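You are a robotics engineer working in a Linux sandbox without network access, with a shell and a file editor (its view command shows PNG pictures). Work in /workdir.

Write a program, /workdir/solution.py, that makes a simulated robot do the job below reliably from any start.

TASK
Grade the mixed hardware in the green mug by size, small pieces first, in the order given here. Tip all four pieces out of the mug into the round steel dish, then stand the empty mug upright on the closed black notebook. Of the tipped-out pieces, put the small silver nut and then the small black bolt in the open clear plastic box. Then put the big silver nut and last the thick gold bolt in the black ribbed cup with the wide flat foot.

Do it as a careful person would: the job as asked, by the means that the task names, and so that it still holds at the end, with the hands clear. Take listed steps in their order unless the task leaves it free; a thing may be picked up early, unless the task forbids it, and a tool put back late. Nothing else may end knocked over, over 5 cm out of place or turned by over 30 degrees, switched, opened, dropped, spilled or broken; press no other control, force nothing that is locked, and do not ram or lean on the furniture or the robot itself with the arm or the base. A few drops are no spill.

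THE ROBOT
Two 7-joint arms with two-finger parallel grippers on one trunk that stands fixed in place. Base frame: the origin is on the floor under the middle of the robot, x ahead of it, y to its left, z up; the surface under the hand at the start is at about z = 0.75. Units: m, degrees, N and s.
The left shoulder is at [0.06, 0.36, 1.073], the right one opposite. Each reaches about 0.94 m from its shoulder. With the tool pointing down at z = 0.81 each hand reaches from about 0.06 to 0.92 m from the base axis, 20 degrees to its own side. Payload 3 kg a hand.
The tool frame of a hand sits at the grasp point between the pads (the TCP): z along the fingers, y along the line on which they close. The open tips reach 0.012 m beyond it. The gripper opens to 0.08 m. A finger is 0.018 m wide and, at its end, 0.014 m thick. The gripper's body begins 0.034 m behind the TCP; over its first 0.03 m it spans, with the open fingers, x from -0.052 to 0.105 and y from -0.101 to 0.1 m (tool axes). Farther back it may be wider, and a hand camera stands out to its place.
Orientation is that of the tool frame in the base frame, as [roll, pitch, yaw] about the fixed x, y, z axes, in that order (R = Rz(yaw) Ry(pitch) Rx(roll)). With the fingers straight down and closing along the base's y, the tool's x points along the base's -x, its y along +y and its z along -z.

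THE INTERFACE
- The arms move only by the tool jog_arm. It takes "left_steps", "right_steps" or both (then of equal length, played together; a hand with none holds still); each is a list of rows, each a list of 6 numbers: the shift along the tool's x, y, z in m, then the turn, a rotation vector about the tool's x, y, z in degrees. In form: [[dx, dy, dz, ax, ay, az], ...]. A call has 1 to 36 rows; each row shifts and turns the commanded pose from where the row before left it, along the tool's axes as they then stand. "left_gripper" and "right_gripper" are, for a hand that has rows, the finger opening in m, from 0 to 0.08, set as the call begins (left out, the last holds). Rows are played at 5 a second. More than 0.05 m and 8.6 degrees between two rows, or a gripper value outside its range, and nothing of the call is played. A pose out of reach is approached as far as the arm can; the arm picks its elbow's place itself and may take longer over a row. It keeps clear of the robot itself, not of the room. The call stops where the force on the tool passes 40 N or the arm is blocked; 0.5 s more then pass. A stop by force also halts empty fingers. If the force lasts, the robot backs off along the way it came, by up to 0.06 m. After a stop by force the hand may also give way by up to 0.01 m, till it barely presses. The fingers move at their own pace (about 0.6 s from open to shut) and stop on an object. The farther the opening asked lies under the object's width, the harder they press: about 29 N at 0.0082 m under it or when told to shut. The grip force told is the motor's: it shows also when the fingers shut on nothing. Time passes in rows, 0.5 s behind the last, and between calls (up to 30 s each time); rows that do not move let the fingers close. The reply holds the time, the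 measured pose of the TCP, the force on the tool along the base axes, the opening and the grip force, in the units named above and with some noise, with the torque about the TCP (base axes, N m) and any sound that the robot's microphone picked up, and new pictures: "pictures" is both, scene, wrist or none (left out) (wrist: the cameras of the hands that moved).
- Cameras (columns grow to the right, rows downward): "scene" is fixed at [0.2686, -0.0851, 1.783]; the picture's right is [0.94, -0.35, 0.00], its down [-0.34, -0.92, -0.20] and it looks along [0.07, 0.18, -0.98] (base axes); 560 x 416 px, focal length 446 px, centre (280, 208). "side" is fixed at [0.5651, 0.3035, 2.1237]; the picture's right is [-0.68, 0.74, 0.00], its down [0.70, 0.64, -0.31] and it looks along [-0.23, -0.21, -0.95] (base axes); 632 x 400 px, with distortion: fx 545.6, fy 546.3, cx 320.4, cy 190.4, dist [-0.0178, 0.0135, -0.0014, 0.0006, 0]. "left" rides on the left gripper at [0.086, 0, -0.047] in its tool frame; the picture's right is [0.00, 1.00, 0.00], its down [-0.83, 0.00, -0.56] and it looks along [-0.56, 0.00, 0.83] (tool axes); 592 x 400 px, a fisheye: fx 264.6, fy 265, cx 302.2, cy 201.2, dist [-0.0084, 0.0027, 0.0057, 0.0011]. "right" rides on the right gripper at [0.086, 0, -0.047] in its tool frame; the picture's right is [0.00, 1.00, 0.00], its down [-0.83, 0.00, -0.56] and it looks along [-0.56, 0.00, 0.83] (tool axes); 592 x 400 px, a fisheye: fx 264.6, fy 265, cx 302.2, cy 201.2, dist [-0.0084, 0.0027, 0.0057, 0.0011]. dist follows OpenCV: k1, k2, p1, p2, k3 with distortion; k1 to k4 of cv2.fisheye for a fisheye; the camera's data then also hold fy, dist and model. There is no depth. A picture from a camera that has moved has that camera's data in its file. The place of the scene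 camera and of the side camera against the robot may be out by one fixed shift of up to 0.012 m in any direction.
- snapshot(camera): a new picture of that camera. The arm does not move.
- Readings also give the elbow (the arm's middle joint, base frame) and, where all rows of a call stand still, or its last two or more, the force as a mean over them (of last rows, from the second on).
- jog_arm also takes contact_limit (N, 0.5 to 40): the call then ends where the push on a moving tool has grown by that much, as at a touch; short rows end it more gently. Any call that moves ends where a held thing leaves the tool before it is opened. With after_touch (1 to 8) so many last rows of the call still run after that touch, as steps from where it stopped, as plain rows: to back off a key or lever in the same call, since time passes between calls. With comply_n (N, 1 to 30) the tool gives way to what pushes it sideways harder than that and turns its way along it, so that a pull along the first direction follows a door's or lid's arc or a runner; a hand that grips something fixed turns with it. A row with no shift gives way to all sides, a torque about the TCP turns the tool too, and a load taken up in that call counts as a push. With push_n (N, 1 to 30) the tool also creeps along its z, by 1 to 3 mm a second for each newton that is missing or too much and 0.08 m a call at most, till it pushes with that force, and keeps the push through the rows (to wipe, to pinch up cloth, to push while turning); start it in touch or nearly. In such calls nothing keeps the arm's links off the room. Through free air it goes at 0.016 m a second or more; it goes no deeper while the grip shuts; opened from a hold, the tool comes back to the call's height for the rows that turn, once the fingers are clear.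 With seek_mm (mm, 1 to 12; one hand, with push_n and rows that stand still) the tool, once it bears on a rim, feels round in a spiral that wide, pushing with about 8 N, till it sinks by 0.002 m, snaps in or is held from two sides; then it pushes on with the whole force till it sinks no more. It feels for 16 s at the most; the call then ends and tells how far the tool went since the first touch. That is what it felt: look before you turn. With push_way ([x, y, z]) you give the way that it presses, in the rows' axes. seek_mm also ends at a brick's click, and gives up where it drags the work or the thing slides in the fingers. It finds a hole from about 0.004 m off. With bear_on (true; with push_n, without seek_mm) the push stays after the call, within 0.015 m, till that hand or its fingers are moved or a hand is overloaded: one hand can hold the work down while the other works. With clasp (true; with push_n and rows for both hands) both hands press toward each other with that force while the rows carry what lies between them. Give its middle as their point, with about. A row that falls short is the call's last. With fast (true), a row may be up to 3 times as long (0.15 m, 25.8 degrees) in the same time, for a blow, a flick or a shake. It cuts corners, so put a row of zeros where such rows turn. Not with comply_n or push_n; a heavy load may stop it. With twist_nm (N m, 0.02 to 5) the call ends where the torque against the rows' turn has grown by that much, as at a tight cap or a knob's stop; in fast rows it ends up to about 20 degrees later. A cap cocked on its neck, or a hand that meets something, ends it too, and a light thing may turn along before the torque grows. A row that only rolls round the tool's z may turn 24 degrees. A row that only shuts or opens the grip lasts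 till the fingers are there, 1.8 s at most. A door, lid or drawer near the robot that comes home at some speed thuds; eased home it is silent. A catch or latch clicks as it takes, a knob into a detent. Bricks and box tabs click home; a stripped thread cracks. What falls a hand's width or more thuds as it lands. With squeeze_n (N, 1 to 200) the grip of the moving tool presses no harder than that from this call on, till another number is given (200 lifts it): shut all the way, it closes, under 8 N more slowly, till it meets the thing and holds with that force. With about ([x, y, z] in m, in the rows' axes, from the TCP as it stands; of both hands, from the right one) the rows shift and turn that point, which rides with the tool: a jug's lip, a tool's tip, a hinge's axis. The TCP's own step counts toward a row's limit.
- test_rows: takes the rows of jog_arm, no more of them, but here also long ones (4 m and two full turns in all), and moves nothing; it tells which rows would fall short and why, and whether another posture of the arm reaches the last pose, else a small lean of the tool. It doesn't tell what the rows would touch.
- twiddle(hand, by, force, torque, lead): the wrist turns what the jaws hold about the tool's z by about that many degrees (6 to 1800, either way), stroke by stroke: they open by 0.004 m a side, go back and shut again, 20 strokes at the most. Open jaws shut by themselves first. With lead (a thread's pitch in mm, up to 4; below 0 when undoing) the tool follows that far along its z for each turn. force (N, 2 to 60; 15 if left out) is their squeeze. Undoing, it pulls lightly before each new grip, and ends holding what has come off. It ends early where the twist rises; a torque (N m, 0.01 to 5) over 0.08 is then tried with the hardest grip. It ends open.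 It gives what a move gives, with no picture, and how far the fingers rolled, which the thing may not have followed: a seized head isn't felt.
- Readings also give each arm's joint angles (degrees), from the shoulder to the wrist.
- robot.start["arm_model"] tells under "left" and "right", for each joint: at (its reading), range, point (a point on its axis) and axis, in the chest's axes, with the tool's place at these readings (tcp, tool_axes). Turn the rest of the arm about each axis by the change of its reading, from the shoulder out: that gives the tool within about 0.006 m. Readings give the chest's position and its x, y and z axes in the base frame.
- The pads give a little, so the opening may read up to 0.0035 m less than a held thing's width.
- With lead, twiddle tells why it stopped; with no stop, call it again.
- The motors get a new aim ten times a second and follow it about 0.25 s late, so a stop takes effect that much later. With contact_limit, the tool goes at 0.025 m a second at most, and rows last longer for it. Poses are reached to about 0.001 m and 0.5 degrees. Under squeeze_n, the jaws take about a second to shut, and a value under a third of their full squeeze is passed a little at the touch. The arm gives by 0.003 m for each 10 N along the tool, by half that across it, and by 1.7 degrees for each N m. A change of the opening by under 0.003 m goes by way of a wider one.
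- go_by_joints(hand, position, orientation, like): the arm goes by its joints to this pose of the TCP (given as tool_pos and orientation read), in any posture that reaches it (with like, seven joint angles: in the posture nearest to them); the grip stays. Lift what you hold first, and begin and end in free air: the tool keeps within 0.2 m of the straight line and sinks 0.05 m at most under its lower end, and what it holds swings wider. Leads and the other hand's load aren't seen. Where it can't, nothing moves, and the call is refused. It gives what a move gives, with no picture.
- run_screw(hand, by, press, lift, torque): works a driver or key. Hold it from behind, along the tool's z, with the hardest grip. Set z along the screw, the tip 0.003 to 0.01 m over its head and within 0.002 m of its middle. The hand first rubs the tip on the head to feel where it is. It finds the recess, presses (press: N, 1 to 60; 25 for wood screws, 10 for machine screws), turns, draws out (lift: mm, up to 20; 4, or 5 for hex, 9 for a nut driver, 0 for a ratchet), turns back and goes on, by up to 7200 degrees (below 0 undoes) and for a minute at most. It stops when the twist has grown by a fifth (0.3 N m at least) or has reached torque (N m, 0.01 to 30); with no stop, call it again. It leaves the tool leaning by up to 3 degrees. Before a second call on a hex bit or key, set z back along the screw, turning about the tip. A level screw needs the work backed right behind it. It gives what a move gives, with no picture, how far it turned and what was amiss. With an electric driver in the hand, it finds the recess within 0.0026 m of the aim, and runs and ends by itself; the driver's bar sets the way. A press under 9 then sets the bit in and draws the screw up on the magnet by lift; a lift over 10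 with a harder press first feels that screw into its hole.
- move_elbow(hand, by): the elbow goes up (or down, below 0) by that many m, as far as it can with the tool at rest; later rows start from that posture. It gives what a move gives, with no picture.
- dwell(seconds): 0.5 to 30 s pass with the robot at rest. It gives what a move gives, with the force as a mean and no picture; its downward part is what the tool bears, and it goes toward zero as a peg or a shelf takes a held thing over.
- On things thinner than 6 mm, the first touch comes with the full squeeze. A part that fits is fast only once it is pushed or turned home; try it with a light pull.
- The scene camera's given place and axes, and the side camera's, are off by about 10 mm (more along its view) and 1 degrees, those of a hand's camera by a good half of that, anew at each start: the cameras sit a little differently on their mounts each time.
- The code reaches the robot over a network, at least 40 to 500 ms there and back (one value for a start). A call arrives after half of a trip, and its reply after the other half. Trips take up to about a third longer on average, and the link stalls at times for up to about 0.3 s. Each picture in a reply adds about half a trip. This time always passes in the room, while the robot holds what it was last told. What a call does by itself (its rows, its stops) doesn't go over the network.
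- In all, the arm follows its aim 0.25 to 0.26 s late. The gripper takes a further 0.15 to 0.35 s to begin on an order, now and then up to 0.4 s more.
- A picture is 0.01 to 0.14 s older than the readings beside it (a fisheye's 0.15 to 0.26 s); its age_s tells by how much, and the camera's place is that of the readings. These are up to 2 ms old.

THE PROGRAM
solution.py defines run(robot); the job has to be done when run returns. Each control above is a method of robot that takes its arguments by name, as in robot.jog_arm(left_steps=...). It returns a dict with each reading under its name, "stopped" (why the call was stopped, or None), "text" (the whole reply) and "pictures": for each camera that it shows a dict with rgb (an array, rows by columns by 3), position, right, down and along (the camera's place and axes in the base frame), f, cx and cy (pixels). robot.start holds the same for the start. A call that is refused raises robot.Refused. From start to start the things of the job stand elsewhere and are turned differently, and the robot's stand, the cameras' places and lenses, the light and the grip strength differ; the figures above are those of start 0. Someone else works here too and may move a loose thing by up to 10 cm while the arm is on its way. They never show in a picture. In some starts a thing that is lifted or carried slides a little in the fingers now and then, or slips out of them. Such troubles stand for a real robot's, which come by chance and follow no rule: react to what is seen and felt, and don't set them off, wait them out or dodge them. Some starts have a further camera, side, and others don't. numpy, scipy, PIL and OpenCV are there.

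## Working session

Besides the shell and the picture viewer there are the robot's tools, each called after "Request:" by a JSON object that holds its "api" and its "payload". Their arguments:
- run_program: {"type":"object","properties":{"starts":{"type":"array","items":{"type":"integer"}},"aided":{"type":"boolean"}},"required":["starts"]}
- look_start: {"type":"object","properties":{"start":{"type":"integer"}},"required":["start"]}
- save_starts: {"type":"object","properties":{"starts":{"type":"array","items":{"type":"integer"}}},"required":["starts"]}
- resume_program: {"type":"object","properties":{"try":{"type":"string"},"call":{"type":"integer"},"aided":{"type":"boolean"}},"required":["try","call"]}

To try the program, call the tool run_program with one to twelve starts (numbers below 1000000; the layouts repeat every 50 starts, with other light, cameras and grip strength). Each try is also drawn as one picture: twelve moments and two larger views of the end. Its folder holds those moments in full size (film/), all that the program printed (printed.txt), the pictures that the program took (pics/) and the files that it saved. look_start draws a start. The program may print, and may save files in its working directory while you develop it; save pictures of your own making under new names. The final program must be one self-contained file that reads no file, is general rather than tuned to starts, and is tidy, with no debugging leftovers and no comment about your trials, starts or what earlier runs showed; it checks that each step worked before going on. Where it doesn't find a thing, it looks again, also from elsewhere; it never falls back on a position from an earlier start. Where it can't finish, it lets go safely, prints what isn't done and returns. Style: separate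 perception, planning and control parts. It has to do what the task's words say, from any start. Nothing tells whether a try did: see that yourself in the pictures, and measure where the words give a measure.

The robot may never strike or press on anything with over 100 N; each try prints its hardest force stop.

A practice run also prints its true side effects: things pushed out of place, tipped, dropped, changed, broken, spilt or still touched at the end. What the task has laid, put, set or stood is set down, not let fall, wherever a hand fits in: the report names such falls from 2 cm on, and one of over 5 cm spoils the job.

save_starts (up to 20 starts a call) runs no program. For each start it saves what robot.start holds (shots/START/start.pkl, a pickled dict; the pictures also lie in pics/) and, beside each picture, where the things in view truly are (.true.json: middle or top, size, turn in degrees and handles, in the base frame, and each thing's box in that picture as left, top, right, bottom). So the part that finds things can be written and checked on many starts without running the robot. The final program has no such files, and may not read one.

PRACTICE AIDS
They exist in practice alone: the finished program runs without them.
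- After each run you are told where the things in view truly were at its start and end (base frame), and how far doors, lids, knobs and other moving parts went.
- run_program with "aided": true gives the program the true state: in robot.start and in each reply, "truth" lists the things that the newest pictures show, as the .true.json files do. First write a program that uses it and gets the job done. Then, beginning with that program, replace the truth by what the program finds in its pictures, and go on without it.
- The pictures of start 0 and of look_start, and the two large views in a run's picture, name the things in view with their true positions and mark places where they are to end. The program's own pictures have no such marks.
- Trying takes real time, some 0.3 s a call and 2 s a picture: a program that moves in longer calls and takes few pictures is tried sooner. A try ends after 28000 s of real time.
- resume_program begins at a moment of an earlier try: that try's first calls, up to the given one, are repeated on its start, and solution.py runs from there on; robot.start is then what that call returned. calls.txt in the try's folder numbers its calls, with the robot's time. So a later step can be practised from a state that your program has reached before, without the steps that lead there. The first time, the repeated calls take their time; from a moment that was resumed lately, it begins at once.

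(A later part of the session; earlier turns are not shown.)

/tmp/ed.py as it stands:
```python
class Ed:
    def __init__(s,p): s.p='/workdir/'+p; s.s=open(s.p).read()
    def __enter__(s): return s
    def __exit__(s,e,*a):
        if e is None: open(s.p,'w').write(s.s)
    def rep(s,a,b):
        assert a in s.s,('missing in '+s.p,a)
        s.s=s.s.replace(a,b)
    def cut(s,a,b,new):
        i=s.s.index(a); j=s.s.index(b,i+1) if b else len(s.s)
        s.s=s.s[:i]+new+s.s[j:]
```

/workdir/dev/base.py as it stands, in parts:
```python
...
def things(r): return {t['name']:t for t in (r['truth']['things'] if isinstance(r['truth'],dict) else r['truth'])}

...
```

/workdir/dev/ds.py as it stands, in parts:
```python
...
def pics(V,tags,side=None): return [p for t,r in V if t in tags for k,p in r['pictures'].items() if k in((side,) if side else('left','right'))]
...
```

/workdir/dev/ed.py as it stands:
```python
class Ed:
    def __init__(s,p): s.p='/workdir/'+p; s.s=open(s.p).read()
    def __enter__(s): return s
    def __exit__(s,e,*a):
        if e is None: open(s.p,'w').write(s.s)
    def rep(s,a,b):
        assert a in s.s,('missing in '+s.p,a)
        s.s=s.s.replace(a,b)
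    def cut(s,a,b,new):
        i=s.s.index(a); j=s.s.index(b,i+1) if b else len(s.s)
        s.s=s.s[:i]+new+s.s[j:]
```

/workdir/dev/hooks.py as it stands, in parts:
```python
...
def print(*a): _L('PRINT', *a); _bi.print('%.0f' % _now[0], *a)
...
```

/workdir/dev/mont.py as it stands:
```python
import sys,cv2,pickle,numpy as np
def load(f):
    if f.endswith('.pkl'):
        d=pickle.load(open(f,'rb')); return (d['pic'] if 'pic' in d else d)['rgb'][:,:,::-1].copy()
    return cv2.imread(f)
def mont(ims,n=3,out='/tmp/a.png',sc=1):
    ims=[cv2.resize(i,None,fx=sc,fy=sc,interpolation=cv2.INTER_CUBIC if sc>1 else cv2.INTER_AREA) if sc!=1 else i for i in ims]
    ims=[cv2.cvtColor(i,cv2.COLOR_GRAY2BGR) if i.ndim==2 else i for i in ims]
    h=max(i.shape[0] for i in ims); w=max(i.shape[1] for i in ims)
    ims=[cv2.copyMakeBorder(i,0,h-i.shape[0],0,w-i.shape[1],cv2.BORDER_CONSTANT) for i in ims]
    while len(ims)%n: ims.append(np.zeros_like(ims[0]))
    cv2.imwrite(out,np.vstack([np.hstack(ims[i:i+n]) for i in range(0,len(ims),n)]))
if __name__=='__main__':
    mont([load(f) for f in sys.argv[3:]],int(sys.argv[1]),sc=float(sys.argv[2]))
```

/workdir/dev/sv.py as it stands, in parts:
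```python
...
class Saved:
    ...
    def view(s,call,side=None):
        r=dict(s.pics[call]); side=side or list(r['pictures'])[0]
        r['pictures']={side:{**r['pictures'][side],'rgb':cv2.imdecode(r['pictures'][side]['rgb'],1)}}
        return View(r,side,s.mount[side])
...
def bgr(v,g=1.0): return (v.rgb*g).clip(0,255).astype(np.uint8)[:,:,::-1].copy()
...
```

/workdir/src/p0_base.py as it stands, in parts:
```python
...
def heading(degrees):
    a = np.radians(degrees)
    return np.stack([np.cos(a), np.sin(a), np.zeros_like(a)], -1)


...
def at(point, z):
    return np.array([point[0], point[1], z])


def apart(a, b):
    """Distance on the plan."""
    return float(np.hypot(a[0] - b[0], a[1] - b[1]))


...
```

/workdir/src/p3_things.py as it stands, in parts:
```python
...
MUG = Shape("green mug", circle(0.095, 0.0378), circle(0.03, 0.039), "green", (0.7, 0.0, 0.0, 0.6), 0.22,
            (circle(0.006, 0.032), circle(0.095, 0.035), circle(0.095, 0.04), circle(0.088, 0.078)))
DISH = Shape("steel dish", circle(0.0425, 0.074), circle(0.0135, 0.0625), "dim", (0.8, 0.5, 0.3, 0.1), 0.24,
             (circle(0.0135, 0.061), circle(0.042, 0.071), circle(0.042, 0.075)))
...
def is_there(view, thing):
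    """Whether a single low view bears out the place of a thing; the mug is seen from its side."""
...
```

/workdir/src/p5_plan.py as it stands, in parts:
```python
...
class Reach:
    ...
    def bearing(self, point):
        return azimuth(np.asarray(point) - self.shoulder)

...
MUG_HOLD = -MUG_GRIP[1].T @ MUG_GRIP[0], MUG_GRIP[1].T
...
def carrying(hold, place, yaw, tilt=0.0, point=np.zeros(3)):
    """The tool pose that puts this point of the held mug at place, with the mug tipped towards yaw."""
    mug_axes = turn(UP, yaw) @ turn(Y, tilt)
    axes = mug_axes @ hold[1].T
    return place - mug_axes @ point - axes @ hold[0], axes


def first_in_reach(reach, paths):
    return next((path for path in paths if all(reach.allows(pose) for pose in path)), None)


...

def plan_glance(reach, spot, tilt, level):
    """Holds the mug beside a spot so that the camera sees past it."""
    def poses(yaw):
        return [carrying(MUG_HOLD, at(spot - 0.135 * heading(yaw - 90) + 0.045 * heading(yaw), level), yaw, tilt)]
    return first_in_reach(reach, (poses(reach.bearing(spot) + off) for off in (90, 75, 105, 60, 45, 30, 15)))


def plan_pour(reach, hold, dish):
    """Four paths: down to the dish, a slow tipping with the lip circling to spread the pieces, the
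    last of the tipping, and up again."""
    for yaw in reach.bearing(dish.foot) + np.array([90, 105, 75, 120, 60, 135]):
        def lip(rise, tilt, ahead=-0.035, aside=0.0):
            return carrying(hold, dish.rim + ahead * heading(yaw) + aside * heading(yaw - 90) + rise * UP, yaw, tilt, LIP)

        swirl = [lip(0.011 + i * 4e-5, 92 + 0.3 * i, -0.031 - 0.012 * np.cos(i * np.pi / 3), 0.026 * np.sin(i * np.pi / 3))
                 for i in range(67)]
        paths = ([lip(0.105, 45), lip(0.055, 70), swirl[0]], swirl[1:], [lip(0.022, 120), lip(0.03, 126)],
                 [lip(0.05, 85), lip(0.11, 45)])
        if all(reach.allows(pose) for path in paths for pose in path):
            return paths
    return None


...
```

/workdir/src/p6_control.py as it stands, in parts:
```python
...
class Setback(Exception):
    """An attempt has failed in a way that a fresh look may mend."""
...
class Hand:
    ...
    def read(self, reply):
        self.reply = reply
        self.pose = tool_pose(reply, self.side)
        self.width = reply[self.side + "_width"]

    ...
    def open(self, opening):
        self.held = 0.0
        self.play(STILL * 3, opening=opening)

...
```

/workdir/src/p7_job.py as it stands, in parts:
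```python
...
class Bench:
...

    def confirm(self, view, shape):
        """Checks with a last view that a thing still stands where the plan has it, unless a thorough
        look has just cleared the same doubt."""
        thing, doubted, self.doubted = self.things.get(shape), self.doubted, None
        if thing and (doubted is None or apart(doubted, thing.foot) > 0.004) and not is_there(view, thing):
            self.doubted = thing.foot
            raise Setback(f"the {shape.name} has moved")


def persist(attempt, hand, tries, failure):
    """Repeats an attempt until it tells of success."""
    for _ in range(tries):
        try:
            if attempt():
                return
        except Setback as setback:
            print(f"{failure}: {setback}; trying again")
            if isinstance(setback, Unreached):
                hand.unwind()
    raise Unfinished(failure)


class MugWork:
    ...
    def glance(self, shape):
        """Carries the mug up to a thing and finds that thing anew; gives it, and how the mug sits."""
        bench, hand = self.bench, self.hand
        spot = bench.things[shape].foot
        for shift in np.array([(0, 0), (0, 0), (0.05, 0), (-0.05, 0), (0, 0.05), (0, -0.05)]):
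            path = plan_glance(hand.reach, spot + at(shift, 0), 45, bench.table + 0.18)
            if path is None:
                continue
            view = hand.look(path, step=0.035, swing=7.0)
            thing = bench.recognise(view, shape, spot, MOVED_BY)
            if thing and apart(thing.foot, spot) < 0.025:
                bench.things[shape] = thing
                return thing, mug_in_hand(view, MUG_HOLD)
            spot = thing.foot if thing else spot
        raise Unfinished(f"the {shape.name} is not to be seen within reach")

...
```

```bash
cd /workdir && cut -c1-200 runs/023_start102/log.txt | sed -n 20,75p; echo; grep -n -B8 -A3 "slipped" runs/023_start104/log.txt | cut -c1-200
```

```text
  6  16.0 find black cup 10 r0.50 z750 1.00 at [551.2 196. ] err [0.2 1. ]
  7  50.2   . l jog 18  [ 402.   500.8 1101.2] w79.9 f [-0.4  0.7  0.6] q [ -4 -35 -16 146 -10  67   9]  
  8  54.2   . r jog 17 {'right_gripper': 0.08} [ 363.8 -157.4  917.9] w80.0 f [-0.2  0.4 -0.1] q [ 18 -12  17 156   0  45 -20] PIC 
  8  54.2 find green mug 1 r0.12 z750 0.34 at [ 350.  -180.4] err [ 0.  -1.4]
  8  54.2 handle 267.0
  9  57.9   . r jog 15 {'right_gripper': 0.036} [ 381.1 -161.2  869.9] w35.7 f [ 0.3 -0.4  0.3] q [  31    3  -12  151   54   52 -147] PIC 
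  9  57.9 silhouette 0.90 [ 0. -4.  0.]
 10  60.2   . r jog 8 {'contact_limit': 4.0} [ 381.  -161.5  834.8] w35.7 f [ 1.2  0.9 -0.3] q [  30    9  -11  150   59   50 -153]  
 11  62.0   . r jog 3 {'right_gripper': 0.0} [ 380.7 -161.3  835.2] w6.6 f [-0.3  0.2  0.6] q [  31    9  -11  150   58   50 -152]  
 12  63.4   . r jog 4  [ 381.  -161.4  895.3] w6.5 f [ 0.  -1.  -3.8] q [  30   -2  -12  152   50   54 -143]  
 13  66.6   . r jog 11  [214.3   0.8 923.5] w0.0 f [ 0.2 -0.2  0.2] q [ 39 -13  30 156   3  35 -85] PIC stopped in row 11 (right hand): the held thing left the tool; the comm
 14  67.5   . r jog 1  [214.3   0.7 923.5] w0.0 f [ 0.   0.3 -0.4] q [ 39 -13  30 156   3  35 -85]  
 14  67.5 PRINT the mug does not stand empty on the notebook: it has slipped from the fingers; trying again
 15  68.2   . r jog 1  [214.1   0.5 943.3] w0.0 f [0.  0.3 0.9] q [ 40 -16  29 156   5  39 -86]  
 16  72.0   . r jog 13 {'right_gripper': 0.08} [190.   -1.7 917.1] w79.8 f [-0.3  0.2  0.4] q [ 32 -11  41 152   5  45 -24] PIC 
 16  72.0 find green mug 1 r0.12 z750 0.63 at [178.4 -47.4] err [  1.5 -24.7]
 16  72.0 find green mug 1 r0.12 z764 0.69 at [182.  -39.4] err [  5.1 -16.7]
 17  74.1   . r jog 6 {'right_gripper': 0.08} [177.1 -20.5 917. ] w79.8 f [-0.3  1.  -0.2] q [ 34 -15  40 156   9  46 -26] PIC 
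 17  74.1 find green mug 1 r0.12 z750 0.60 at [174.4 -39.4] err [ -2.8 -16.6]
 17  74.1 find green mug 1 r0.12 z764 0.64 at [178.  -47.4] err [  0.8 -24.6]
 17  74.1 handle 267.0
 18  77.6   . r jog 13 {'right_gripper': 0.036} [200.6 -11.8 871.1] w36.4 f [ 0.4  0.5 -0.1] q [  53   -2    4  158   72   42 -142] PIC 
 18  77.6 silhouette 0.45 [12.  4.  0.]
 18  77.6 NOT THERE green mug err [ -4.5 -17.4]
 18  77.6 PRINT the mug does not stand empty on the notebook: the green mug has moved; trying again
 19  81.1   . r jog 14 {'right_gripper': 0.08} [172.2 -13.5 917.1] w80.1 f [ 0.   0.3 -0.7] q [ 36 -14  38 155   8  46 -25] PIC 
 19  81.1 find green mug 1 r0.12 z750 0.60 at [174.4 -37.4] err [ -4.8 -15.3]
 19  81.1 find green mug 1 r0.12 z764 0.66 at [177.6 -44.6] err [ -1.6 -22.5]
 20  84.6   . r jog 13  [186.4 -44.4 916.9] w80.1 f [ 0.2 -0.1 -0.1] q [ 46 -21  29 165   1  35 -81] PIC 
 21  89.8   . r jog 23  [163.2 -43.5 917.1] w80.1 f [-0.3  0.5  0. ] q [ 31 -22  42 160  28  48  16] PIC 
 21  89.8 find green mug 3 r0.03 z750 0.54 at [199.2 -33. ] err [ 18.7 -11.4]
 21  89.8 handle 264.0
 22  94.2   . r jog 18 {'right_gripper': 0.036} [200.4 -12.  870.5] w35.8 f [-0.3 -0.3  0. ] q [  55   -2    3  159   76   40 -143] PIC 
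 23  96.7   . r jog 9 {'contact_limit': 4.0} [201.9 -11.  838.6] w35.8 f [ 0.4 -0.7  0.2] q [  55    4    4  156   80   39 -150]  stopped in row 9 (right hand): the force on the tool changed by as muc
 24  98.2   . r jog 3 {'right_gripper': 0.0} [201.9 -11.  838.6] w0.3 f [-0.7 -0.7  0.7] q [  55    4    4  156   80   39 -150]  
 25  99.8   . r jog 3 {'right_gripper': 0.036} [202.  -11.  838.7] w36.0 f [ 1.9  0.  -0.3] q [  55    4    4  156   80   39 -150]  
 26 101.0   . r jog 3  [202.4 -10.7 888.3] w36.1 f [-0.8  0.2 -0.1] q [  54   -6    4  159   72   42 -139]  
 26 101.0 PRINT the mug does not stand empty on the notebook: the fingers have missed the mug's wall; trying again
 27 104.2   . r jog 13 {'right_gripper': 0.08} [172.3 -11.2 917.2] w80.1 f [-0.2 -0.1 -0.2] q [ 37 -14  38 155   7  45 -25] PIC 
 27 104.2 find green mug 1 r0.12 z750 0.61 at [176.4 -36.6] err [ -4.1 -15. ]
 27 104.2 find green mug 1 r0.12 z764 0.65 at [177.2 -46.6] err [ -3.3 -25. ]
 27 104.2 handle 258.0
 28 107.5   . r jog 12 {'right_gripper': 0.036} [205.7 -14.5 870.5] w35.8 f [ 0.1  0.3 -0.2] q [  57   -3    2  160   81   38 -142] PIC 
 28 107.5 silhouette 0.44 [12.  2.  0.]
 28 107.5 NOT THERE green mug err [ -4.2 -15. ]
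 28 107.5 PRINT the mug does not stand empty on the notebook: the green mug has moved; trying again
 29 110.8   . r jog 13 {'right_gripper': 0.08} [175.5 -10.1 917.4] w79.2 f [-0.4 -0.1  0.4] q [ 38 -13  37 155   6  45 -24] PIC 
 29 110.8 find green mug 1 r0.12 z750 0.61 at [177.2 -35.8] err [ -3.4 -14.2]
 29 110.8 find green mug 1 r0.12 z764 0.65 at [179.2 -45.8] err [ -1.4 -24.2]
 30 114.2   . r jog 13  [188.5 -41.3 917.6] w79.2 f [-0.8 -0.5 -0.2] q [ 46 -20  28 164  -1  36 -79] PIC 
 31 119.3   . r jog 22  [165.9 -42.9 917.3] w79.2 f [0.2 0.5 0.3] q [ 34 -21  39 161  26  47  17] PIC 
 31 119.3 find green mug 3 r0.03 z750 0.52 at [196.4 -31.4] err [15.8 -9.8]
 31 119.3 handle 258.0
 32 123.7   . r jog 18 {'right_gripper': 0.036} [206.  -13.2 869.9] w36.3 f [ 0.4  0.6 -0.2] q [  59   -3    0  160   81   38 -143] PIC 
 33 126.0   . r jog 8 {'contact_limit': 4.0} [206.5 -13.7 836.3] w36.3 f [0.2 0.1 1.5] q [  58    4    0  157   88   37 -151]  stopped in row 8 (right hand): the force on the tool changed by as muc
 34 127.6   . r jog 3 {'right_gripper': 0.0} [206.5 -13.7 836.3] w0.1 f [ 0.8 -0.5 -0.5] q [  58    4    0  157   88   37 -151]  

23-  8  57.0 find green mug 1 r0.12 z751 0.33 at [ 350.  -178.8] err [0.  0.2]
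24-  8  57.0 handle 267.0
25-  9  61.0   . r jog 15 {'right_gripper': 0.036} [ 380.  -158.9  870.2] w35.8 f [-0.9 -0.3  0.4] q [  31    3  -12  152   54   52 -147] PIC 
26-  9  61.0 silhouette 0.88 [ 0. -4.  0.]
27- 10  63.6   . r jog 8 {'contact_limit': 4.0} [ 382.2 -158.   836.2] w35.8 f [ 0.7 -0.3  0.4] q [  31    9  -11  150   59   50 -153]  
28- 11  65.3   . r jog 3 {'right_gripper': 0.0} [ 382.1 -158.   836.5] w6.6 f [0.7 0.6 1.6] q [  31    9  -11  150   59   50 -152]  
29- 12  67.1   . r jog 5  [ 381.3 -160.1  895.2] w0.0 f [-0.8  0.9 -0.3] q [  30   -2  -12  152   50   54 -143]  
30- 13  68.0   . r jog 1  [ 381.3 -159.7  895.3] w0.0 f [ 0.2 -0.1 -0.1] q [  30   -2  -12  152   50   54 -143]  stopped in row 1 (right hand): the held thing left the tool; the comma
31: 13  68.0 PRINT the mug does not stand empty on the notebook: it has slipped from the fingers; trying again
32- 14  69.0   . r jog 1  [ 380.2 -158.7  931.8] w0.0 f [1.5 0.5 0. ] q [  30   -8  -12  152   46   57 -137]  
33- 15  73.7   . r jog 17 {'right_gripper': 0.08} [ 367.2 -158.9  916.1] w79.8 f [0.  0.4 0. ] q [ 13 -11  22 155   1  45 -21] PIC 
34- 15  73.7 find green mug 1 r0.12 z751 0.71 at [ 402.9 -138. ] err [0.6 0.5]
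```

View /workdir/runs/023_start102/film.png

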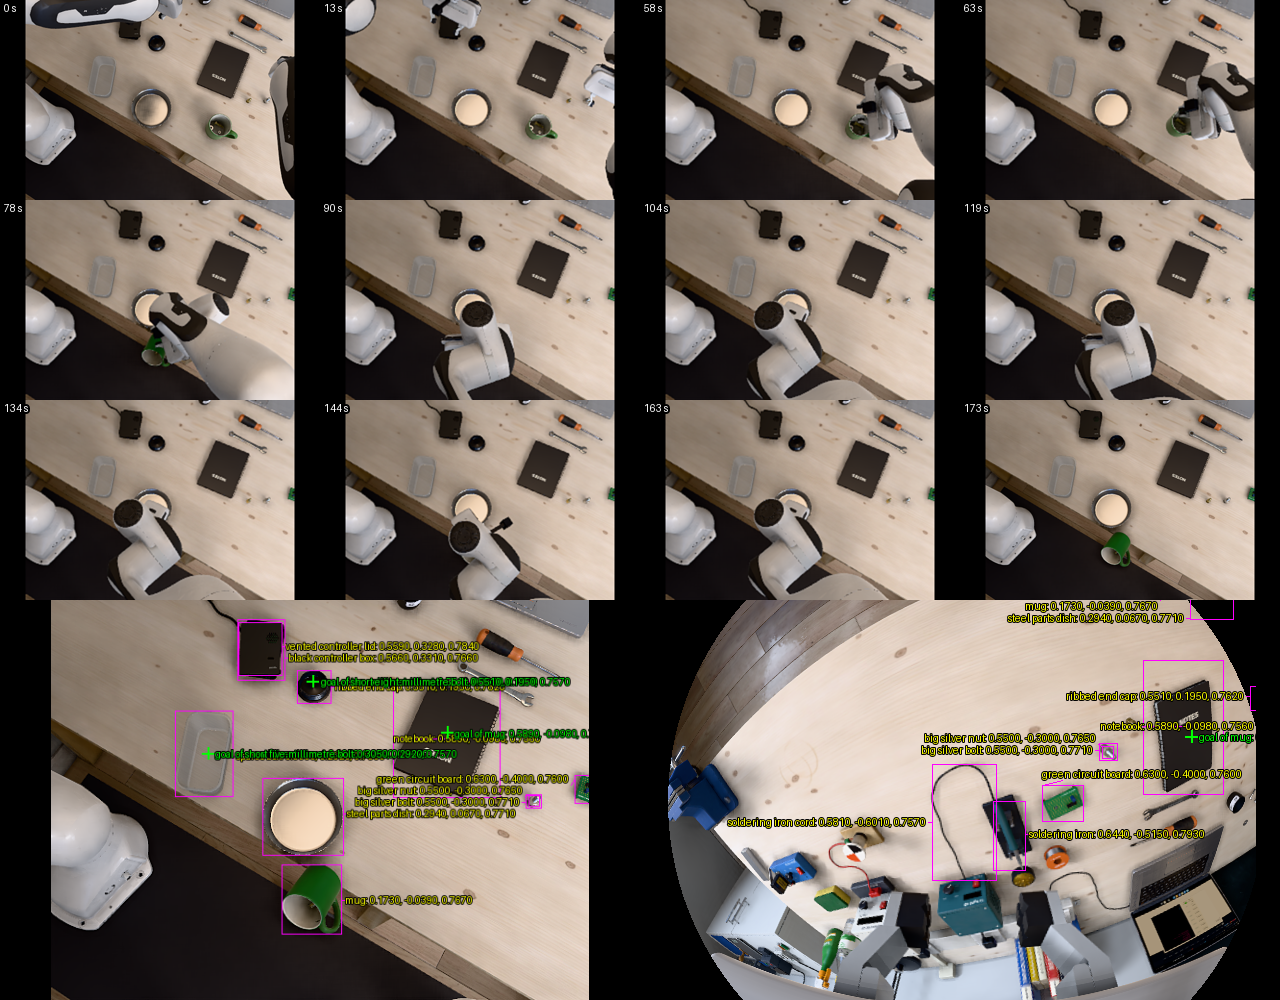

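```bash
cd /workdir && grep -l -E "slipped|left the tool" runs/*/log.txt runs/*/calls.txt runs/*/printed.txt 2>/dev/null | cut -d/ -f2 | sort -u | tr '\n' ' '; echo; for r in 015_start8 023_start104; do grep -B5 -A9 "left the tool" runs/$r/log.txt | cut -c1-170; echo; done; ls runs/023_start102 runs/023_start102/film; sed -n 10,18p runs/023_start102/calls.txt | cut -c1-300
```

```text
006_start2 007_start1 008_start0 008_start4 015_start4 015_start8 016_start17 020_start38 020_start39 021_start21 021_start36 021_start38 022_start68 023_start102 023_start104 
  8  55.6 silhouette 0.85 [-2. -2.  0.]
  9  58.2   . r jog 9 {'contact_limit': 4.0} [ 432.2 -160.   834.6] w36.3 f [-0.3 -0.2 -0.4] q [  16   14    1  142   53   51 -150]  
 10  60.0   . r jog 3 {'right_gripper': 0.0} [ 432.1 -159.9  835. ] w6.2 f [0.  0.6 2.2] q [  16   14    1  142   53   51 -149]  
 11  61.6   . r jog 5  [ 431.2 -160.8  895.1] w0.0 f [0.5 0.3 0.4] q [  16    5    0  143   48   56 -142]  
 11  61.6 PRINT the mug does not stand empty on the notebook: it has slipped from the fingers; trying again
 12  62.4   . r jog 1  [ 431.1 -160.7  895.6] w0.0 f [-0.5 -0.3  0.3] q [  16    5    0  143   48   56 -143]  stopped in row 1 (right hand): the held thing left the tool;
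 13  63.2   . r jog 1  [ 431.3 -161.   914.4] w0.0 f [ 0.   0.2 -0.3] q [  15    2    0  143   47   58 -140]  
 13  63.2 PRINT the mug does not stand empty on the notebook: the arm was stopped; trying again
 14  64.0   . r jog 1  [ 431.6 -160.7  935.2] w0.0 f [ 0.9 -0.4 -0.2] q [  15   -1    0  143   45   60 -138]  
 15  68.8   . r jog 17 {'right_gripper': 0.08} [ 416.7 -160.   917.1] w79.8 f [ 0.4 -0.2 -0.1] q [ 10  -4  21 147  -2  46 -18] PIC 
 15  68.8 find green mug 1 r0.12 z751 0.66 at [ 448.  -142.4] err [2.  0.6]
 16  71.4   . r jog 9 {'right_gripper': 0.08} [ 465.  -121.6  916.9] w79.8 f [ 1.2 -0.4  0.5] q [ 11   5  21 136  -7  49 -15] PIC 
 16  71.4 find green mug 1 r0.12 z751 0.37 at [ 448.  -143.2] err [ 2.  -0.2]
 16  71.4 find green mug 1 r0.12 z764 0.26 at [ 442.8 -150. ] err [-3.2 -7. ]
 16  71.4 handle 264.0

  9  61.0   . r jog 15 {'right_gripper': 0.036} [ 380.  -158.9  870.2] w35.8 f [-0.9 -0.3  0.4] q [  31    3  -12  152   54   52 -147] PIC 
  9  61.0 silhouette 0.88 [ 0. -4.  0.]
 10  63.6   . r jog 8 {'contact_limit': 4.0} [ 382.2 -158.   836.2] w35.8 f [ 0.7 -0.3  0.4] q [  31    9  -11  150   59   50 -153]  
 11  65.3   . r jog 3 {'right_gripper': 0.0} [ 382.1 -158.   836.5] w6.6 f [0.7 0.6 1.6] q [  31    9  -11  150   59   50 -152]  
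 12  67.1   . r jog 5  [ 381.3 -160.1  895.2] w0.0 f [-0.8  0.9 -0.3] q [  30   -2  -12  152   50   54 -143]  
 13  68.0   . r jog 1  [ 381.3 -159.7  895.3] w0.0 f [ 0.2 -0.1 -0.1] q [  30   -2  -12  152   50   54 -143]  stopped in row 1 (right hand): the held thing left the tool;
 13  68.0 PRINT the mug does not stand empty on the notebook: it has slipped from the fingers; trying again
 14  69.0   . r jog 1  [ 380.2 -158.7  931.8] w0.0 f [1.5 0.5 0. ] q [  30   -8  -12  152   46   57 -137]  
 15  73.7   . r jog 17 {'right_gripper': 0.08} [ 367.2 -158.9  916.1] w79.8 f [0.  0.4 0. ] q [ 13 -11  22 155   1  45 -21] PIC 
 15  73.7 find green mug 1 r0.12 z751 0.71 at [ 402.9 -138. ] err [0.6 0.5]
 16  76.5   . r jog 9 {'right_gripper': 0.08} [ 416.5 -113.9  917.9] w79.8 f [0.6 0.6 1.3] q [ 13  -1  23 143  -4  47 -16] PIC 
 16  76.5 find green mug 1 r0.12 z751 0.32 at [ 401.3 -138.4] err [-1.   0.1]
 16  76.5 find green mug 1 r0.12 z764 NONE
 17  80.1   . r jog 13  [ 408.1 -153.5  918.3] w79.8 f [ 0.1 -0.5  0.3] q [ 14  -8  20 154 -12  36 -73] PIC 
 18  85.6   . r jog 23  [ 387.6 -136.3  918.6] w79.8 f [0.8 0.1 0.2] q [  7  -7  26 150  13  45  27] PIC 

runs/023_start102:
calls.txt
film
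film.png
log.txt
pics
printed.txt
saved.pkl
solution.py

runs/023_start102/film:
00_0s.png
01_13s.png
02_58s.png
03_63s.png
04_78s.png
05_90s.png
06_104s.png
07_119s.png
08_134s.png
09_144s.png
10_163s.png
11_173s.png
10 60.2 s jog_arm
11 62.0 s jog_arm
12 63.4 s jog_arm
13 66.6 s jog_arm
14 67.5 s jog_arm
15 68.2 s jog_arm
16 72.0 s jog_arm
17 74.1 s jog_arm
18 77.6 s jog_arm
```

```bash
cd /workdir && for r in 006_start2 007_start1 008_start0 008_start4 015_start4 016_start17; do echo "== $r"; f=runs/$r/log.txt; [ -f $f ] || f=runs/$r/printed.txt; grep -m2 -B4 -A6 -E "left the tool|slipped" $f | cut -c1-190; done; for r in 020_start38 020_start39 021_start21 021_start36 021_start38 022_start68; do echo "== $r"; grep -E "FAULT drop|slipped" runs/$r/log.txt | cut -c1-150; done
```

```text
== 006_start2
   tilt 0 centre in tool [31.7519  0.005  13.1141]
       short five-millimetre bolt [0.33, -0.19, 0.812] 3
       ten-millimetre nut [0.345, -0.162, 0.812] 0
       short eight-millimetre bolt [0.37, -0.185, 0.814] 5
STOP stopped in row 1 (right hand): the held thing left the tool; the commanded pose is now the measured one
right t=19.0 err [ 0.9  1.3 -1.2] 0.25 q [  68.   -22.6  -47.2  169.4   63.2   23.  -127.8] f [ 0.3  0.4 -0.3] w 0.0
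45 err [0.1982 0.9877 0.6401] []
t45 w 0.0 f [-0.6 -0.2  0.5] t [-0.01 -0.02  0.  ] q [ 56.   -4.1  -9.5 151.7 -10.4  32.7 -80.4]
   tilt 0 centre in tool [ 80.2056 102.2663 116.3987]
       six-millimetre nut [0.329, -0.175, 0.762] 90
       short five-millimetre bolt [0.322, -0.181, 0.76] 120
== 007_start1
#at [ 2.7 -3.9  4.4] [ 0.5  0.1 -0.3]
# grasp w 0.0794 42.0 t [-0.0441 -0.0229 -0.0057] q [  39.8    3.5  -27.5  158.1   49.7   46.5 -156.6] tilt 0 [27.9775 10.2426 22.4011]
right t=15.7 err [ 0.5  0.6 -1.7] 0.14 q [  38.4   -7.1  -27.5  160.4   39.5   48.7 -145.9] f [-0.4  0.5 -3. ] w 0.0794
# lift w 0.0794 41.9 t [ 0.0276 -0.0107  0.005 ] q [  38.4   -7.1  -27.5  160.4   39.5   48.7 -145.9] tilt 0 [27.7741 10.3667 21.1997]
STOP stopped in row 9 (right hand): the held thing left the tool; the commanded pose is now the measured one
# 85 w 0.0001 32.7 t [ 0.0254  0.0389 -0.0272] q [  52.     1.3   -7.8  146.4   24.9   36.6 -117.5] tilt 0 [88.7041 97.518  79.4722]
# []
# 122 w 0.0001 32.4 t [ 0.0086  0.0189 -0.0238] q [ 79.8  35.8  -6.3 126.4 -65.3  90.9 -18.1] tilt 0 [-46.8388  97.3397  69.4164]
right t=40.8 err [-2.5 -2.9 -1.4] 0.45 q [  31.7   23.9  -18.3  118.4   61.8   48.3 -121.8] f [-1.1  0.1  0.2] w 0.0001
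# over w 0.0001 32.9 t [0.0058 0.0199 0.0083] q [  31.7   23.9  -18.3  118.4   61.8   48.3 -121.8] tilt 0 [ 57.7858 267.9955  73.207 ]
right t=42.3 err [-1.8 -1.9 -1.4] 0.39 q [  30.1   28.9  -16.   117.2   66.2   46.1 -126. ] f [-0.5 -0.2 -0.1] w 0.0001
== 008_start0
right t=7.5 err [ 1.1104 -1.2152 -0.9   ] 0.33 q [  32.7    5.7  -12.1  145.    43.4   46.6 -139.3] f [ 0.1  0.8 -0.8] w 0.0337
right t=9.3 err [ 1.3104  0.0848 -2.1   ] 0.33 q [  32.1   12.5  -10.3  143.7   49.2   43.2 -145.1] f [0.4 1.1 0. ] w 0.0337
#at [ 0.2552  0.8924 -1.6   ] [0.4 1.1 0. ]
# grasp w 0.0065 25.5 t [-0.123  -0.0132  0.036 ] tilt 1 [27.7772 47.0875 24.3517]
STOP stopped in row 4 (right hand): the held thing left the tool; the commanded pose is now the measured one
right t=14.6 err [ 0.6552 -0.5076 -0.4   ] 0.32 q [  31.9    4.1  -11.4  145.2   42.    47.4 -138. ] f [0.9 0.4 0. ] w 0.0001
# lift w 0.0001 22.5 t [ 0.0028 -0.0303 -0.0131] tilt 0 [54.4689  2.1241 67.4773]
# 45 w 0.0001 22.0 t [-0.0211  0.0047 -0.0056] tilt 0 [126.4732 147.5546 130.2489]
# 85 w 0.0001 22.4 t [ 0.0347  0.0359 -0.0202] tilt 0 [ 41.0768 146.3216 159.9998]
# 118 w 0.0001 22.2 t [-0.0395  0.0297  0.0125] tilt 0 [-52.0691 146.1852 156.5835]
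right t=32.6 err [0.9 1.9 2.2] 0.28 q [  28.7   26.1   -7.1  113.2   51.2   40.8 -107.3] f [-1.3  0.5  0.5] w 0.0001
== 008_start4
#at [-0.2448  0.1924 -0.3   ] [-1.1  0.2 -0.3]
# grasp w 0.0066 18.1 t [-0.1298 -0.0082  0.0824] tilt 0 [33.0221 48.036  20.6188]
right t=16.2 err [ 0.1552 -0.1076  0.5   ] 0.32 q [  38.7    0.7  -20.   150.7   50.    54.4 -145.5] f [-0.5 -0.3 -2.8] w 0.0066
# lift w 0.0066 17.4 t [ 0.0974 -0.003  -0.0954] tilt 1 [34.4746 46.7593 21.3545]
STOP stopped in row 9 (right hand): the held thing left the tool; the commanded pose is now the measured one
# 45 w 0.0001 17.8 t [-0.118  -0.0205  0.0161] tilt 0 [120.2347  98.928   43.8757]
# 85 w 0.0001 18.1 t [0.0229 0.0332 0.0086] tilt 0 [ 40.8437 211.4319 123.2298]
# 118 w 0.0001 18.2 t [0.0001 0.0361 0.0004] tilt 0 [-30.4946 209.9699 127.1866]
right t=38.3 err [-2.9 -0.6  1.5] 0.38 q [  31.6   25.4  -12.4  115.9   67.7   46.7 -121.6] f [ 0.  -0.1  0.4] w 0.0001
# over w 0.0001 17.9 t [ 0.0088  0.0401 -0.0203] tilt 0 [ 59.8823 197.6403  73.8068]
right t=40.2 err [-1.4 -0.6 -1.5] 0.34 q [  32.1   30.2  -12.8  114.3   71.8   46.2 -125.7] f [0.2 0.7 0.5] w 0.0001
== 015_start4
 73 305.1   . l jog 16 {'left_gripper': 0.02171038756138262} [380.1 171.7 809.7] w21.7 f [-0.6  0.1  0.1] q [ 18   8  11 160  -7  12  11] PIC 
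 73 305.1 find steel dish 1 r0.03 z751 0.27 at [401.6 141.6] err [-1.4 -0.4]
 74 307.1   . l jog 3  [380.8 172.9 786.9] w21.7 f [-0.2 -0.8 -0.1] q [ 20  13   7 160 -12   8  15]  
 75 309.0   . l jog 5 {'contact_limit': 3.0} [379.9 173.2 780.6] w21.7 f [ 0.1 -0.7  0.5] q [ 21  14   6 159 -13   6  16]  
 76 311.1   . l jog 3 {'left_gripper': 0.0} [379.8 173.3 779.6] w0.0 f [-0.6 -0.6  0.3] q [ 21  14   6 159 -13   7  16]  stopped in row 1 (left hand): the held thing left the tool; the comma
 77 313.0   . l jog 3 {'left_gripper': 0.02171038756138262} [379.8 173.2 779.6] w22.0 f [-0.5 -0.7  0.1] q [ 21  14   6 159 -13   7  16]  
 78 314.5   . l jog 3  [379.9 172.2 811.3] w22.0 f [ 0.1  0.5 -0.3] q [ 17   7  12 161  -7  12  11]  
 78 314.5 PRINT the small black bolt is not in the clear box: the fingers have missed the big silver nut; trying again
 79 317.6   . l jog 11 {'left_gripper': 0.08} [426.7 150.5 820.7] w80.0 f [0.2 0.3 0.8] q [ 16  12  12 147  10  28  38] PIC 
 80 321.4   . l jog 13 {'left_gripper': 0.08} [423.4 123.4 820.5] w80.0 f [0.6 0.  0. ] q [ 17  14  16 143  -9  34   2] PIC 
 81 325.1   . l jog 13 {'left_gripper': 0.08} [400.8 114.8 820.1] w80.0 f [-0.1  0.3  0.2] q [ 16  12  19 148 -28  29 -36] PIC 
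== 016_start17
 91 350.7   . l jog 23 {'left_gripper': 0.027348304483971304} [366.9  23.2 809.5] w27.0 f [ 0.4 -0.5 -0.5] q [ 21  18  23 145 -20  20 -28] PIC 
 92 352.3   . l jog 4 {'contact_limit': 3.0} [366.3  22.2 800. ] w27.0 f [ 0.6  0.  -0.2] q [ 22  20  22 144 -22  19 -26]  
 93 354.5   . l jog 8 {'contact_limit': 3.0} [367.2  23.6 787.6] w27.0 f [-0.6  0.8 -0.2] q [ 24  22  19 144 -24  17 -24]  
 94 356.2   . l jog 3 {'left_gripper': 0.0} [367.8  22.1 792.5] w9.6 f [-3.4 -0.2 13.4] q [ 23  21  20 144 -24  18 -25]  
 95 357.1   . l jog 2  [367.5  22.6 793.5] w0.0 f [-0.2 -0.5 -0.4] q [ 23  21  20 144 -23  19 -25]  stopped in row 2 (left hand): the held thing left the tool; the comman
 96 358.0   . l jog 1  [367.8  22.2 793.2] w0.0 f [ 0.3 -0.3  0.2] q [ 23  21  20 144 -23  19 -25]  
 96 358.0 PRINT the big silver nut is not in the black cup: it has slipped from the fingers; trying again
 97 362.6   . l jog 20 {'left_gripper': 0.08} [335.7 -15.4 821.7] w79.9 f [-0.3  0.2  0.2] q [ 16  18  32 144 -53  19 -97] PIC 
 98 366.0   . l jog 13 {'left_gripper': 0.08} [343.8 -38.6 820.9] w79.9 f [-0.2 -0.9 -0.2] q [ 27  21  27 136 -38  32 -50] PIC 
 99 369.4   . l jog 13 {'left_gripper': 0.08} [368.2 -47.7 821.6] w79.9 f [-0.2  0.   0.1] q [ 31  24  22 128 -20  41 -10] PIC 
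100 372.7   . l jog 13 {'left_gripper': 0.08} [385.8 -30.6 821.8] w79.9 f [-0.1  0.2  0.1] q [ 32  23  17 129  -3  38  30] PIC 
101 376.1   . l jog 13 {'left_gripper': 0.08} [382.6  -6.5 819.9] w79.9 f [0.  0.5 0.4] q [ 34  19  12 138  14  26  70] PIC 
101 376.1 find steel dish 5 r0.03 z751 0.66 at [362.  -21.2] err [-1.   0.8]
== 020_start38
 48 200.7 FAULT drop small silver nut 0.55
 53 210.3 PRINT the small silver nut is not in the clear box: it has slipped from the fingers; trying again
== 020_start39
 52 227.4 FAULT drop small black bolt 0.55
 57 240.3 PRINT the small black bolt is not in the clear box: it has slipped from the fingers; trying again
138 552.4 FAULT drop thick gold bolt 0.6
143 561.3 PRINT the thick gold bolt is not in the black cup: it has slipped from the fingers; trying again
== 021_start21
 35 148.3 FAULT drop small silver nut 0.0
 40 159.3 PRINT the small silver nut is not in the clear box: it has slipped from the fingers; trying again
146 524.4 FAULT drop small black bolt 0.0
151 535.5 PRINT the small black bolt is not in the clear box: it has slipped from the fingers; trying again
223 787.9 FAULT drop big silver nut 0.0
228 800.1 PRINT the big silver nut is not in the black cup: it has slipped from the fingers; trying again
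334 1172.1 FAULT drop thick gold bolt 0.0
339 1183.7 PRINT the thick gold bolt is not in the black cup: it has slipped from the fingers; trying again
== 021_start36
138 494.2 PRINT the thick gold bolt is not in the black cup: it has slipped from the fingers; trying again
== 021_start38
 35 153.6 FAULT drop small silver nut 0.55
 40 164.4 PRINT the small silver nut is not in the clear box: it has slipped from the fingers; trying again
102 385.8 FAULT drop big silver nut 0.6
107 395.7 PRINT the big silver nut is not in the black cup: it has slipped from the fingers; trying again
== 022_start68
113 421.2 FAULT drop big silver nut 0.0
118 434.5 PRINT the big silver nut is not in the black cup: it has slipped from the fingers; trying again
```

```bash
cd /workdir && cat > /tmp/a.py <<'EOF'
exec(open('/workdir/dev/sv.py').read())
S=Saved('023_start102')
ims=[]
for c in (13,16,18):
    v=S.view(c); ims.append(bgr(v,1.1)); print(c,[ (t['name'],t['centre'],t.get('tilt')) for t in S.pics[c].get('truth',[]) if t['name']=='mug'])
ims.append(cv2.resize(cv2.imread('/workdir/runs/023_start102/film/11_173s.png'),(592,400)))
cv2.imwrite('/tmp/a.png',np.vstack([np.hstack(ims[:2]),np.hstack(ims[2:])]))
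EOF
python3 /tmp/a.py
```

```text
13 [('mug', [0.172, -0.041, 0.768], 56)]
16 [('mug', [0.172, -0.041, 0.768], 56)]
18 [('mug', [0.173, -0.04, 0.768], 54)]
```

View /tmp/a.png

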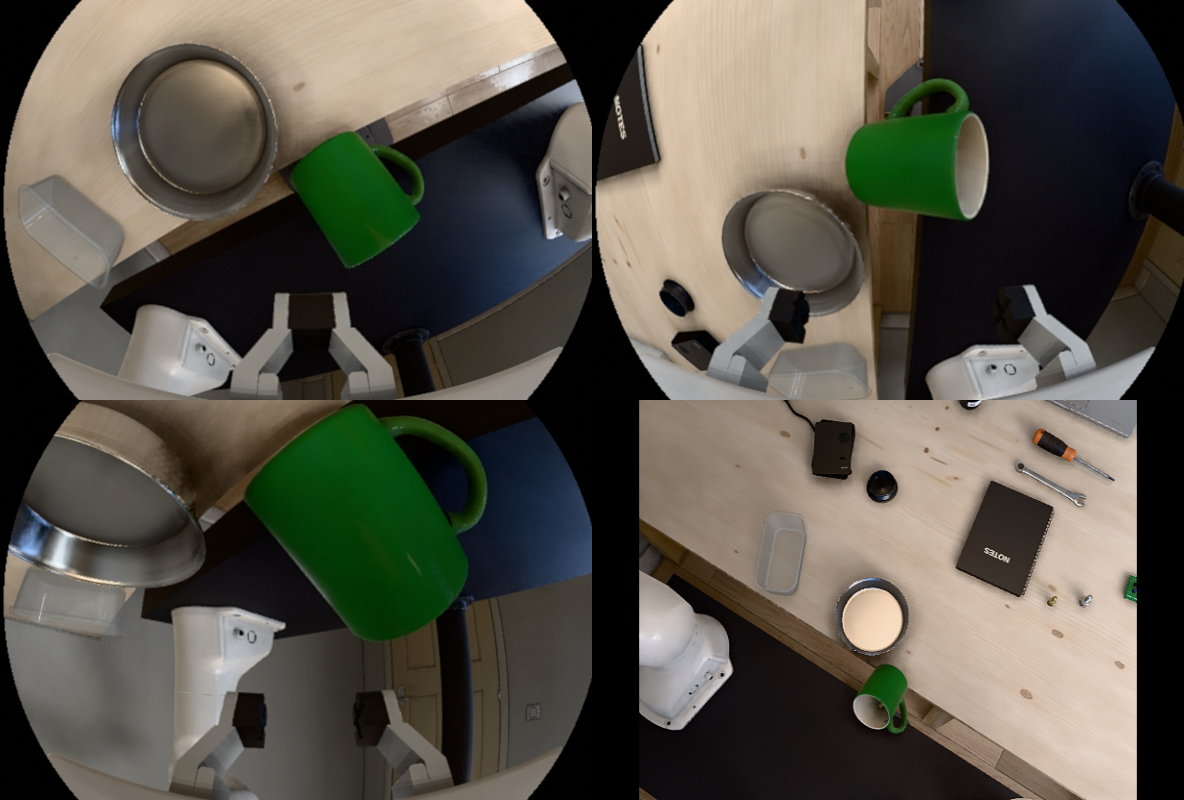

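```bash
cd /workdir && cat > /tmp/e.py <<'EOF'
import sys; sys.path.insert(0,'/workdir/dev')
from ed import Ed
with Ed('src/p5_plan.py') as e:
    e.cut('def plan_glance(','def plan_pour(','''def plan_glance(reach, spot, level, front):
    """Holds the mug beside a spot so that the camera sees past it, and not out towards the table's edge,
    which lies somewhere before x = front."""
    def pose(yaw):
        return carrying(MUG_HOLD, at(spot - 0.185 * heading(yaw - 90) + 0.045 * heading(yaw), level), yaw, 45)

    poses = [pose(reach.bearing(spot) + off) for off in sorted(range(15, 151, 15), key=lambda off: abs(off - 90))]
    return first_in_reach(reach, ([pose] for pose in sorted(poses, key=lambda pose: max(front - pose[0][0], 0))))


''')
with Ed('src/p7_job.py') as e:
    e.rep('''plan_glance(hand.reach, spot + at(shift, 0), 45, bench.table + 0.18)''','''plan_glance(hand.reach, spot + at(shift, 0), bench.table + 0.18, bench.things[DISH].foot[0])''')
    e.cut('    def confirm(','def persist(','''    def confirm(self, view, shape):
        """Checks with a last view that a thing still stands where the plan has it. The hand may hide much
        of a vessel, so a doubt about one is let pass when a thorough look has just cleared it."""
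        thing, doubted, self.doubted = self.things.get(shape), self.doubted, None
        if thing is None or shape is not MUG and doubted is not None and apart(doubted, thing.foot) < 0.004:
            return
        if not is_there(view, thing):
            self.doubted = thing.foot
            raise Setback(f"the {shape.name} has moved")


''')
EOF
python3 /tmp/e.py && sed -n '/^def plan_glance/,/^def plan_pour/p' src/p5_plan.py && cat dev/kin.py dev/tr.py | head -70
```

```text
def plan_glance(reach, spot, level, front):
    """Holds the mug beside a spot so that the camera sees past it, and not out towards the table's edge,
    which lies somewhere before x = front."""
    def pose(yaw):
        return carrying(MUG_HOLD, at(spot - 0.185 * heading(yaw - 90) + 0.045 * heading(yaw), level), yaw, 45)

    poses = [pose(reach.bearing(spot) + off) for off in sorted(range(15, 151, 15), key=lambda off: abs(off - 90))]
    return first_in_reach(reach, ([pose] for pose in sorted(poses, key=lambda pose: max(front - pose[0][0], 0))))


def plan_pour(reach, hold, dish):
import numpy as np
from scipy.spatial.transform import Rotation as Rot
np.set_printoptions(precision=3,suppress=True,linewidth=160)
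def unit(v): v=np.asarray(v,float); return v/np.linalg.norm(v)
def rotv(axis,deg): return Rot.from_rotvec(unit(axis)*np.radians(deg)).as_matrix()
def frame(z,x):
    z=unit(z); x=unit(np.asarray(x,float)-z*np.dot(x,z)); return np.c_[x,np.cross(z,x),z]
class Kin:
    def __init__(s,start,side):
        m=start['arm_model'][side]; c=np.array(start['chest position'])
        s.at=np.array(m['at']); s.lim=np.array(m['range']); s.pt=np.array(m['point'])+c
        s.ax=np.array([unit(a) for a in m['axis']]); s.tcp=np.array(m['tcp'])+c; s.R0=Rot.from_matrix(np.array(m['tool_axes']).T).as_matrix()
    def fk(s,q):
        Q=Rot.from_rotvec(s.ax*np.radians(q-s.at)[:,None]).as_matrix()
        R=np.eye(3); t=np.zeros(3); P=np.empty((7,3)); A=np.empty((7,3))
        for i in range(7):
            P[i]=R@s.pt[i]+t; A[i]=R@s.ax[i]
            R=R@Q[i]; t=P[i]-R@s.pt[i]
        return R@s.tcp+t,R@s.R0,P,A
    def step(s,q,p,R,n=6):
        q=q.copy()
        for _ in range(n):
            p0,R0,P,A=s.fk(q)
            e=np.r_[p-p0,0.3*Rot.from_matrix(R@R0.T).as_rotvec()]
            if np.linalg.norm(e)<2e-4: break
            J=np.r_[np.cross(A,p0-P).T,0.3*A.T]
            m=np.minimum(q-s.lim[:,0],s.lim[:,1]-q); w=np.clip(m/15,0.02,1)
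            dq=w*(J.T@np.linalg.solve((J*w)@J.T+1e-4*np.eye(6),e))
            q=np.clip(q+np.degrees(dq),s.lim[:,0],s.lim[:,1])
        p0,R0,_,_=s.fk(q)
        return q,np.linalg.norm(np.r_[p-p0,0.3*Rot.from_matrix(R@R0.T).as_rotvec()])
    def follow(s,q,poses):
        p,R=s.fk(q)[:2]; out=[]; worst=0
        for p1,R1 in poses:
            rv=Rot.from_matrix(R.T@R1).as_rotvec(); n=int(max(np.linalg.norm(p1-p)/0.04,np.linalg.norm(rv)/0.15))+1
            for k in range(1,n+1):
                q,e=s.step(q,p+(p1-p)*k/n,R@Rot.from_rotvec(rv*k/n).as_matrix()); out.append(q); worst=max(worst,e)
            p,R=p1,R1
        return np.array(out),worst
    def margin(s,Q): return np.minimum(Q-s.lim[:,0],s.lim[:,1]-Q).min(0)
import json,glob,pickle,sys
import numpy as np
def truth(s):
    T={}
    for f in glob.glob(f'/workdir/shots/{s}/pics/*.true.json'):
        for t in json.load(open(f))['things']:
            T.setdefault(t['name'],t)
    return T
def start(s): return pickle.load(open(f'/workdir/shots/{s}/start.pkl','rb'))
if __name__=='__main__':
  for s in range(int(sys.argv[1]),int(sys.argv[2])):
    T=truth(s); d=start(s)
    print('---',s,list(d['pictures']),d['left_tool_pos'],d['right_tool_pos'],d['chest position'])
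    for n in ['mug','steel parts dish','notebook','spares box','ribbed end cap']:
        t=T.get(n)
        if t: print('  ',n,t['centre'],t['size'],t['yaw'],t.get('handles',''),t['foot_top_z'])
        else: print('  ',n,'MISSING')
    print('  ',[n for n in T if n not in ['mug','steel parts dish','notebook','spares box','ribbed end cap']])
```

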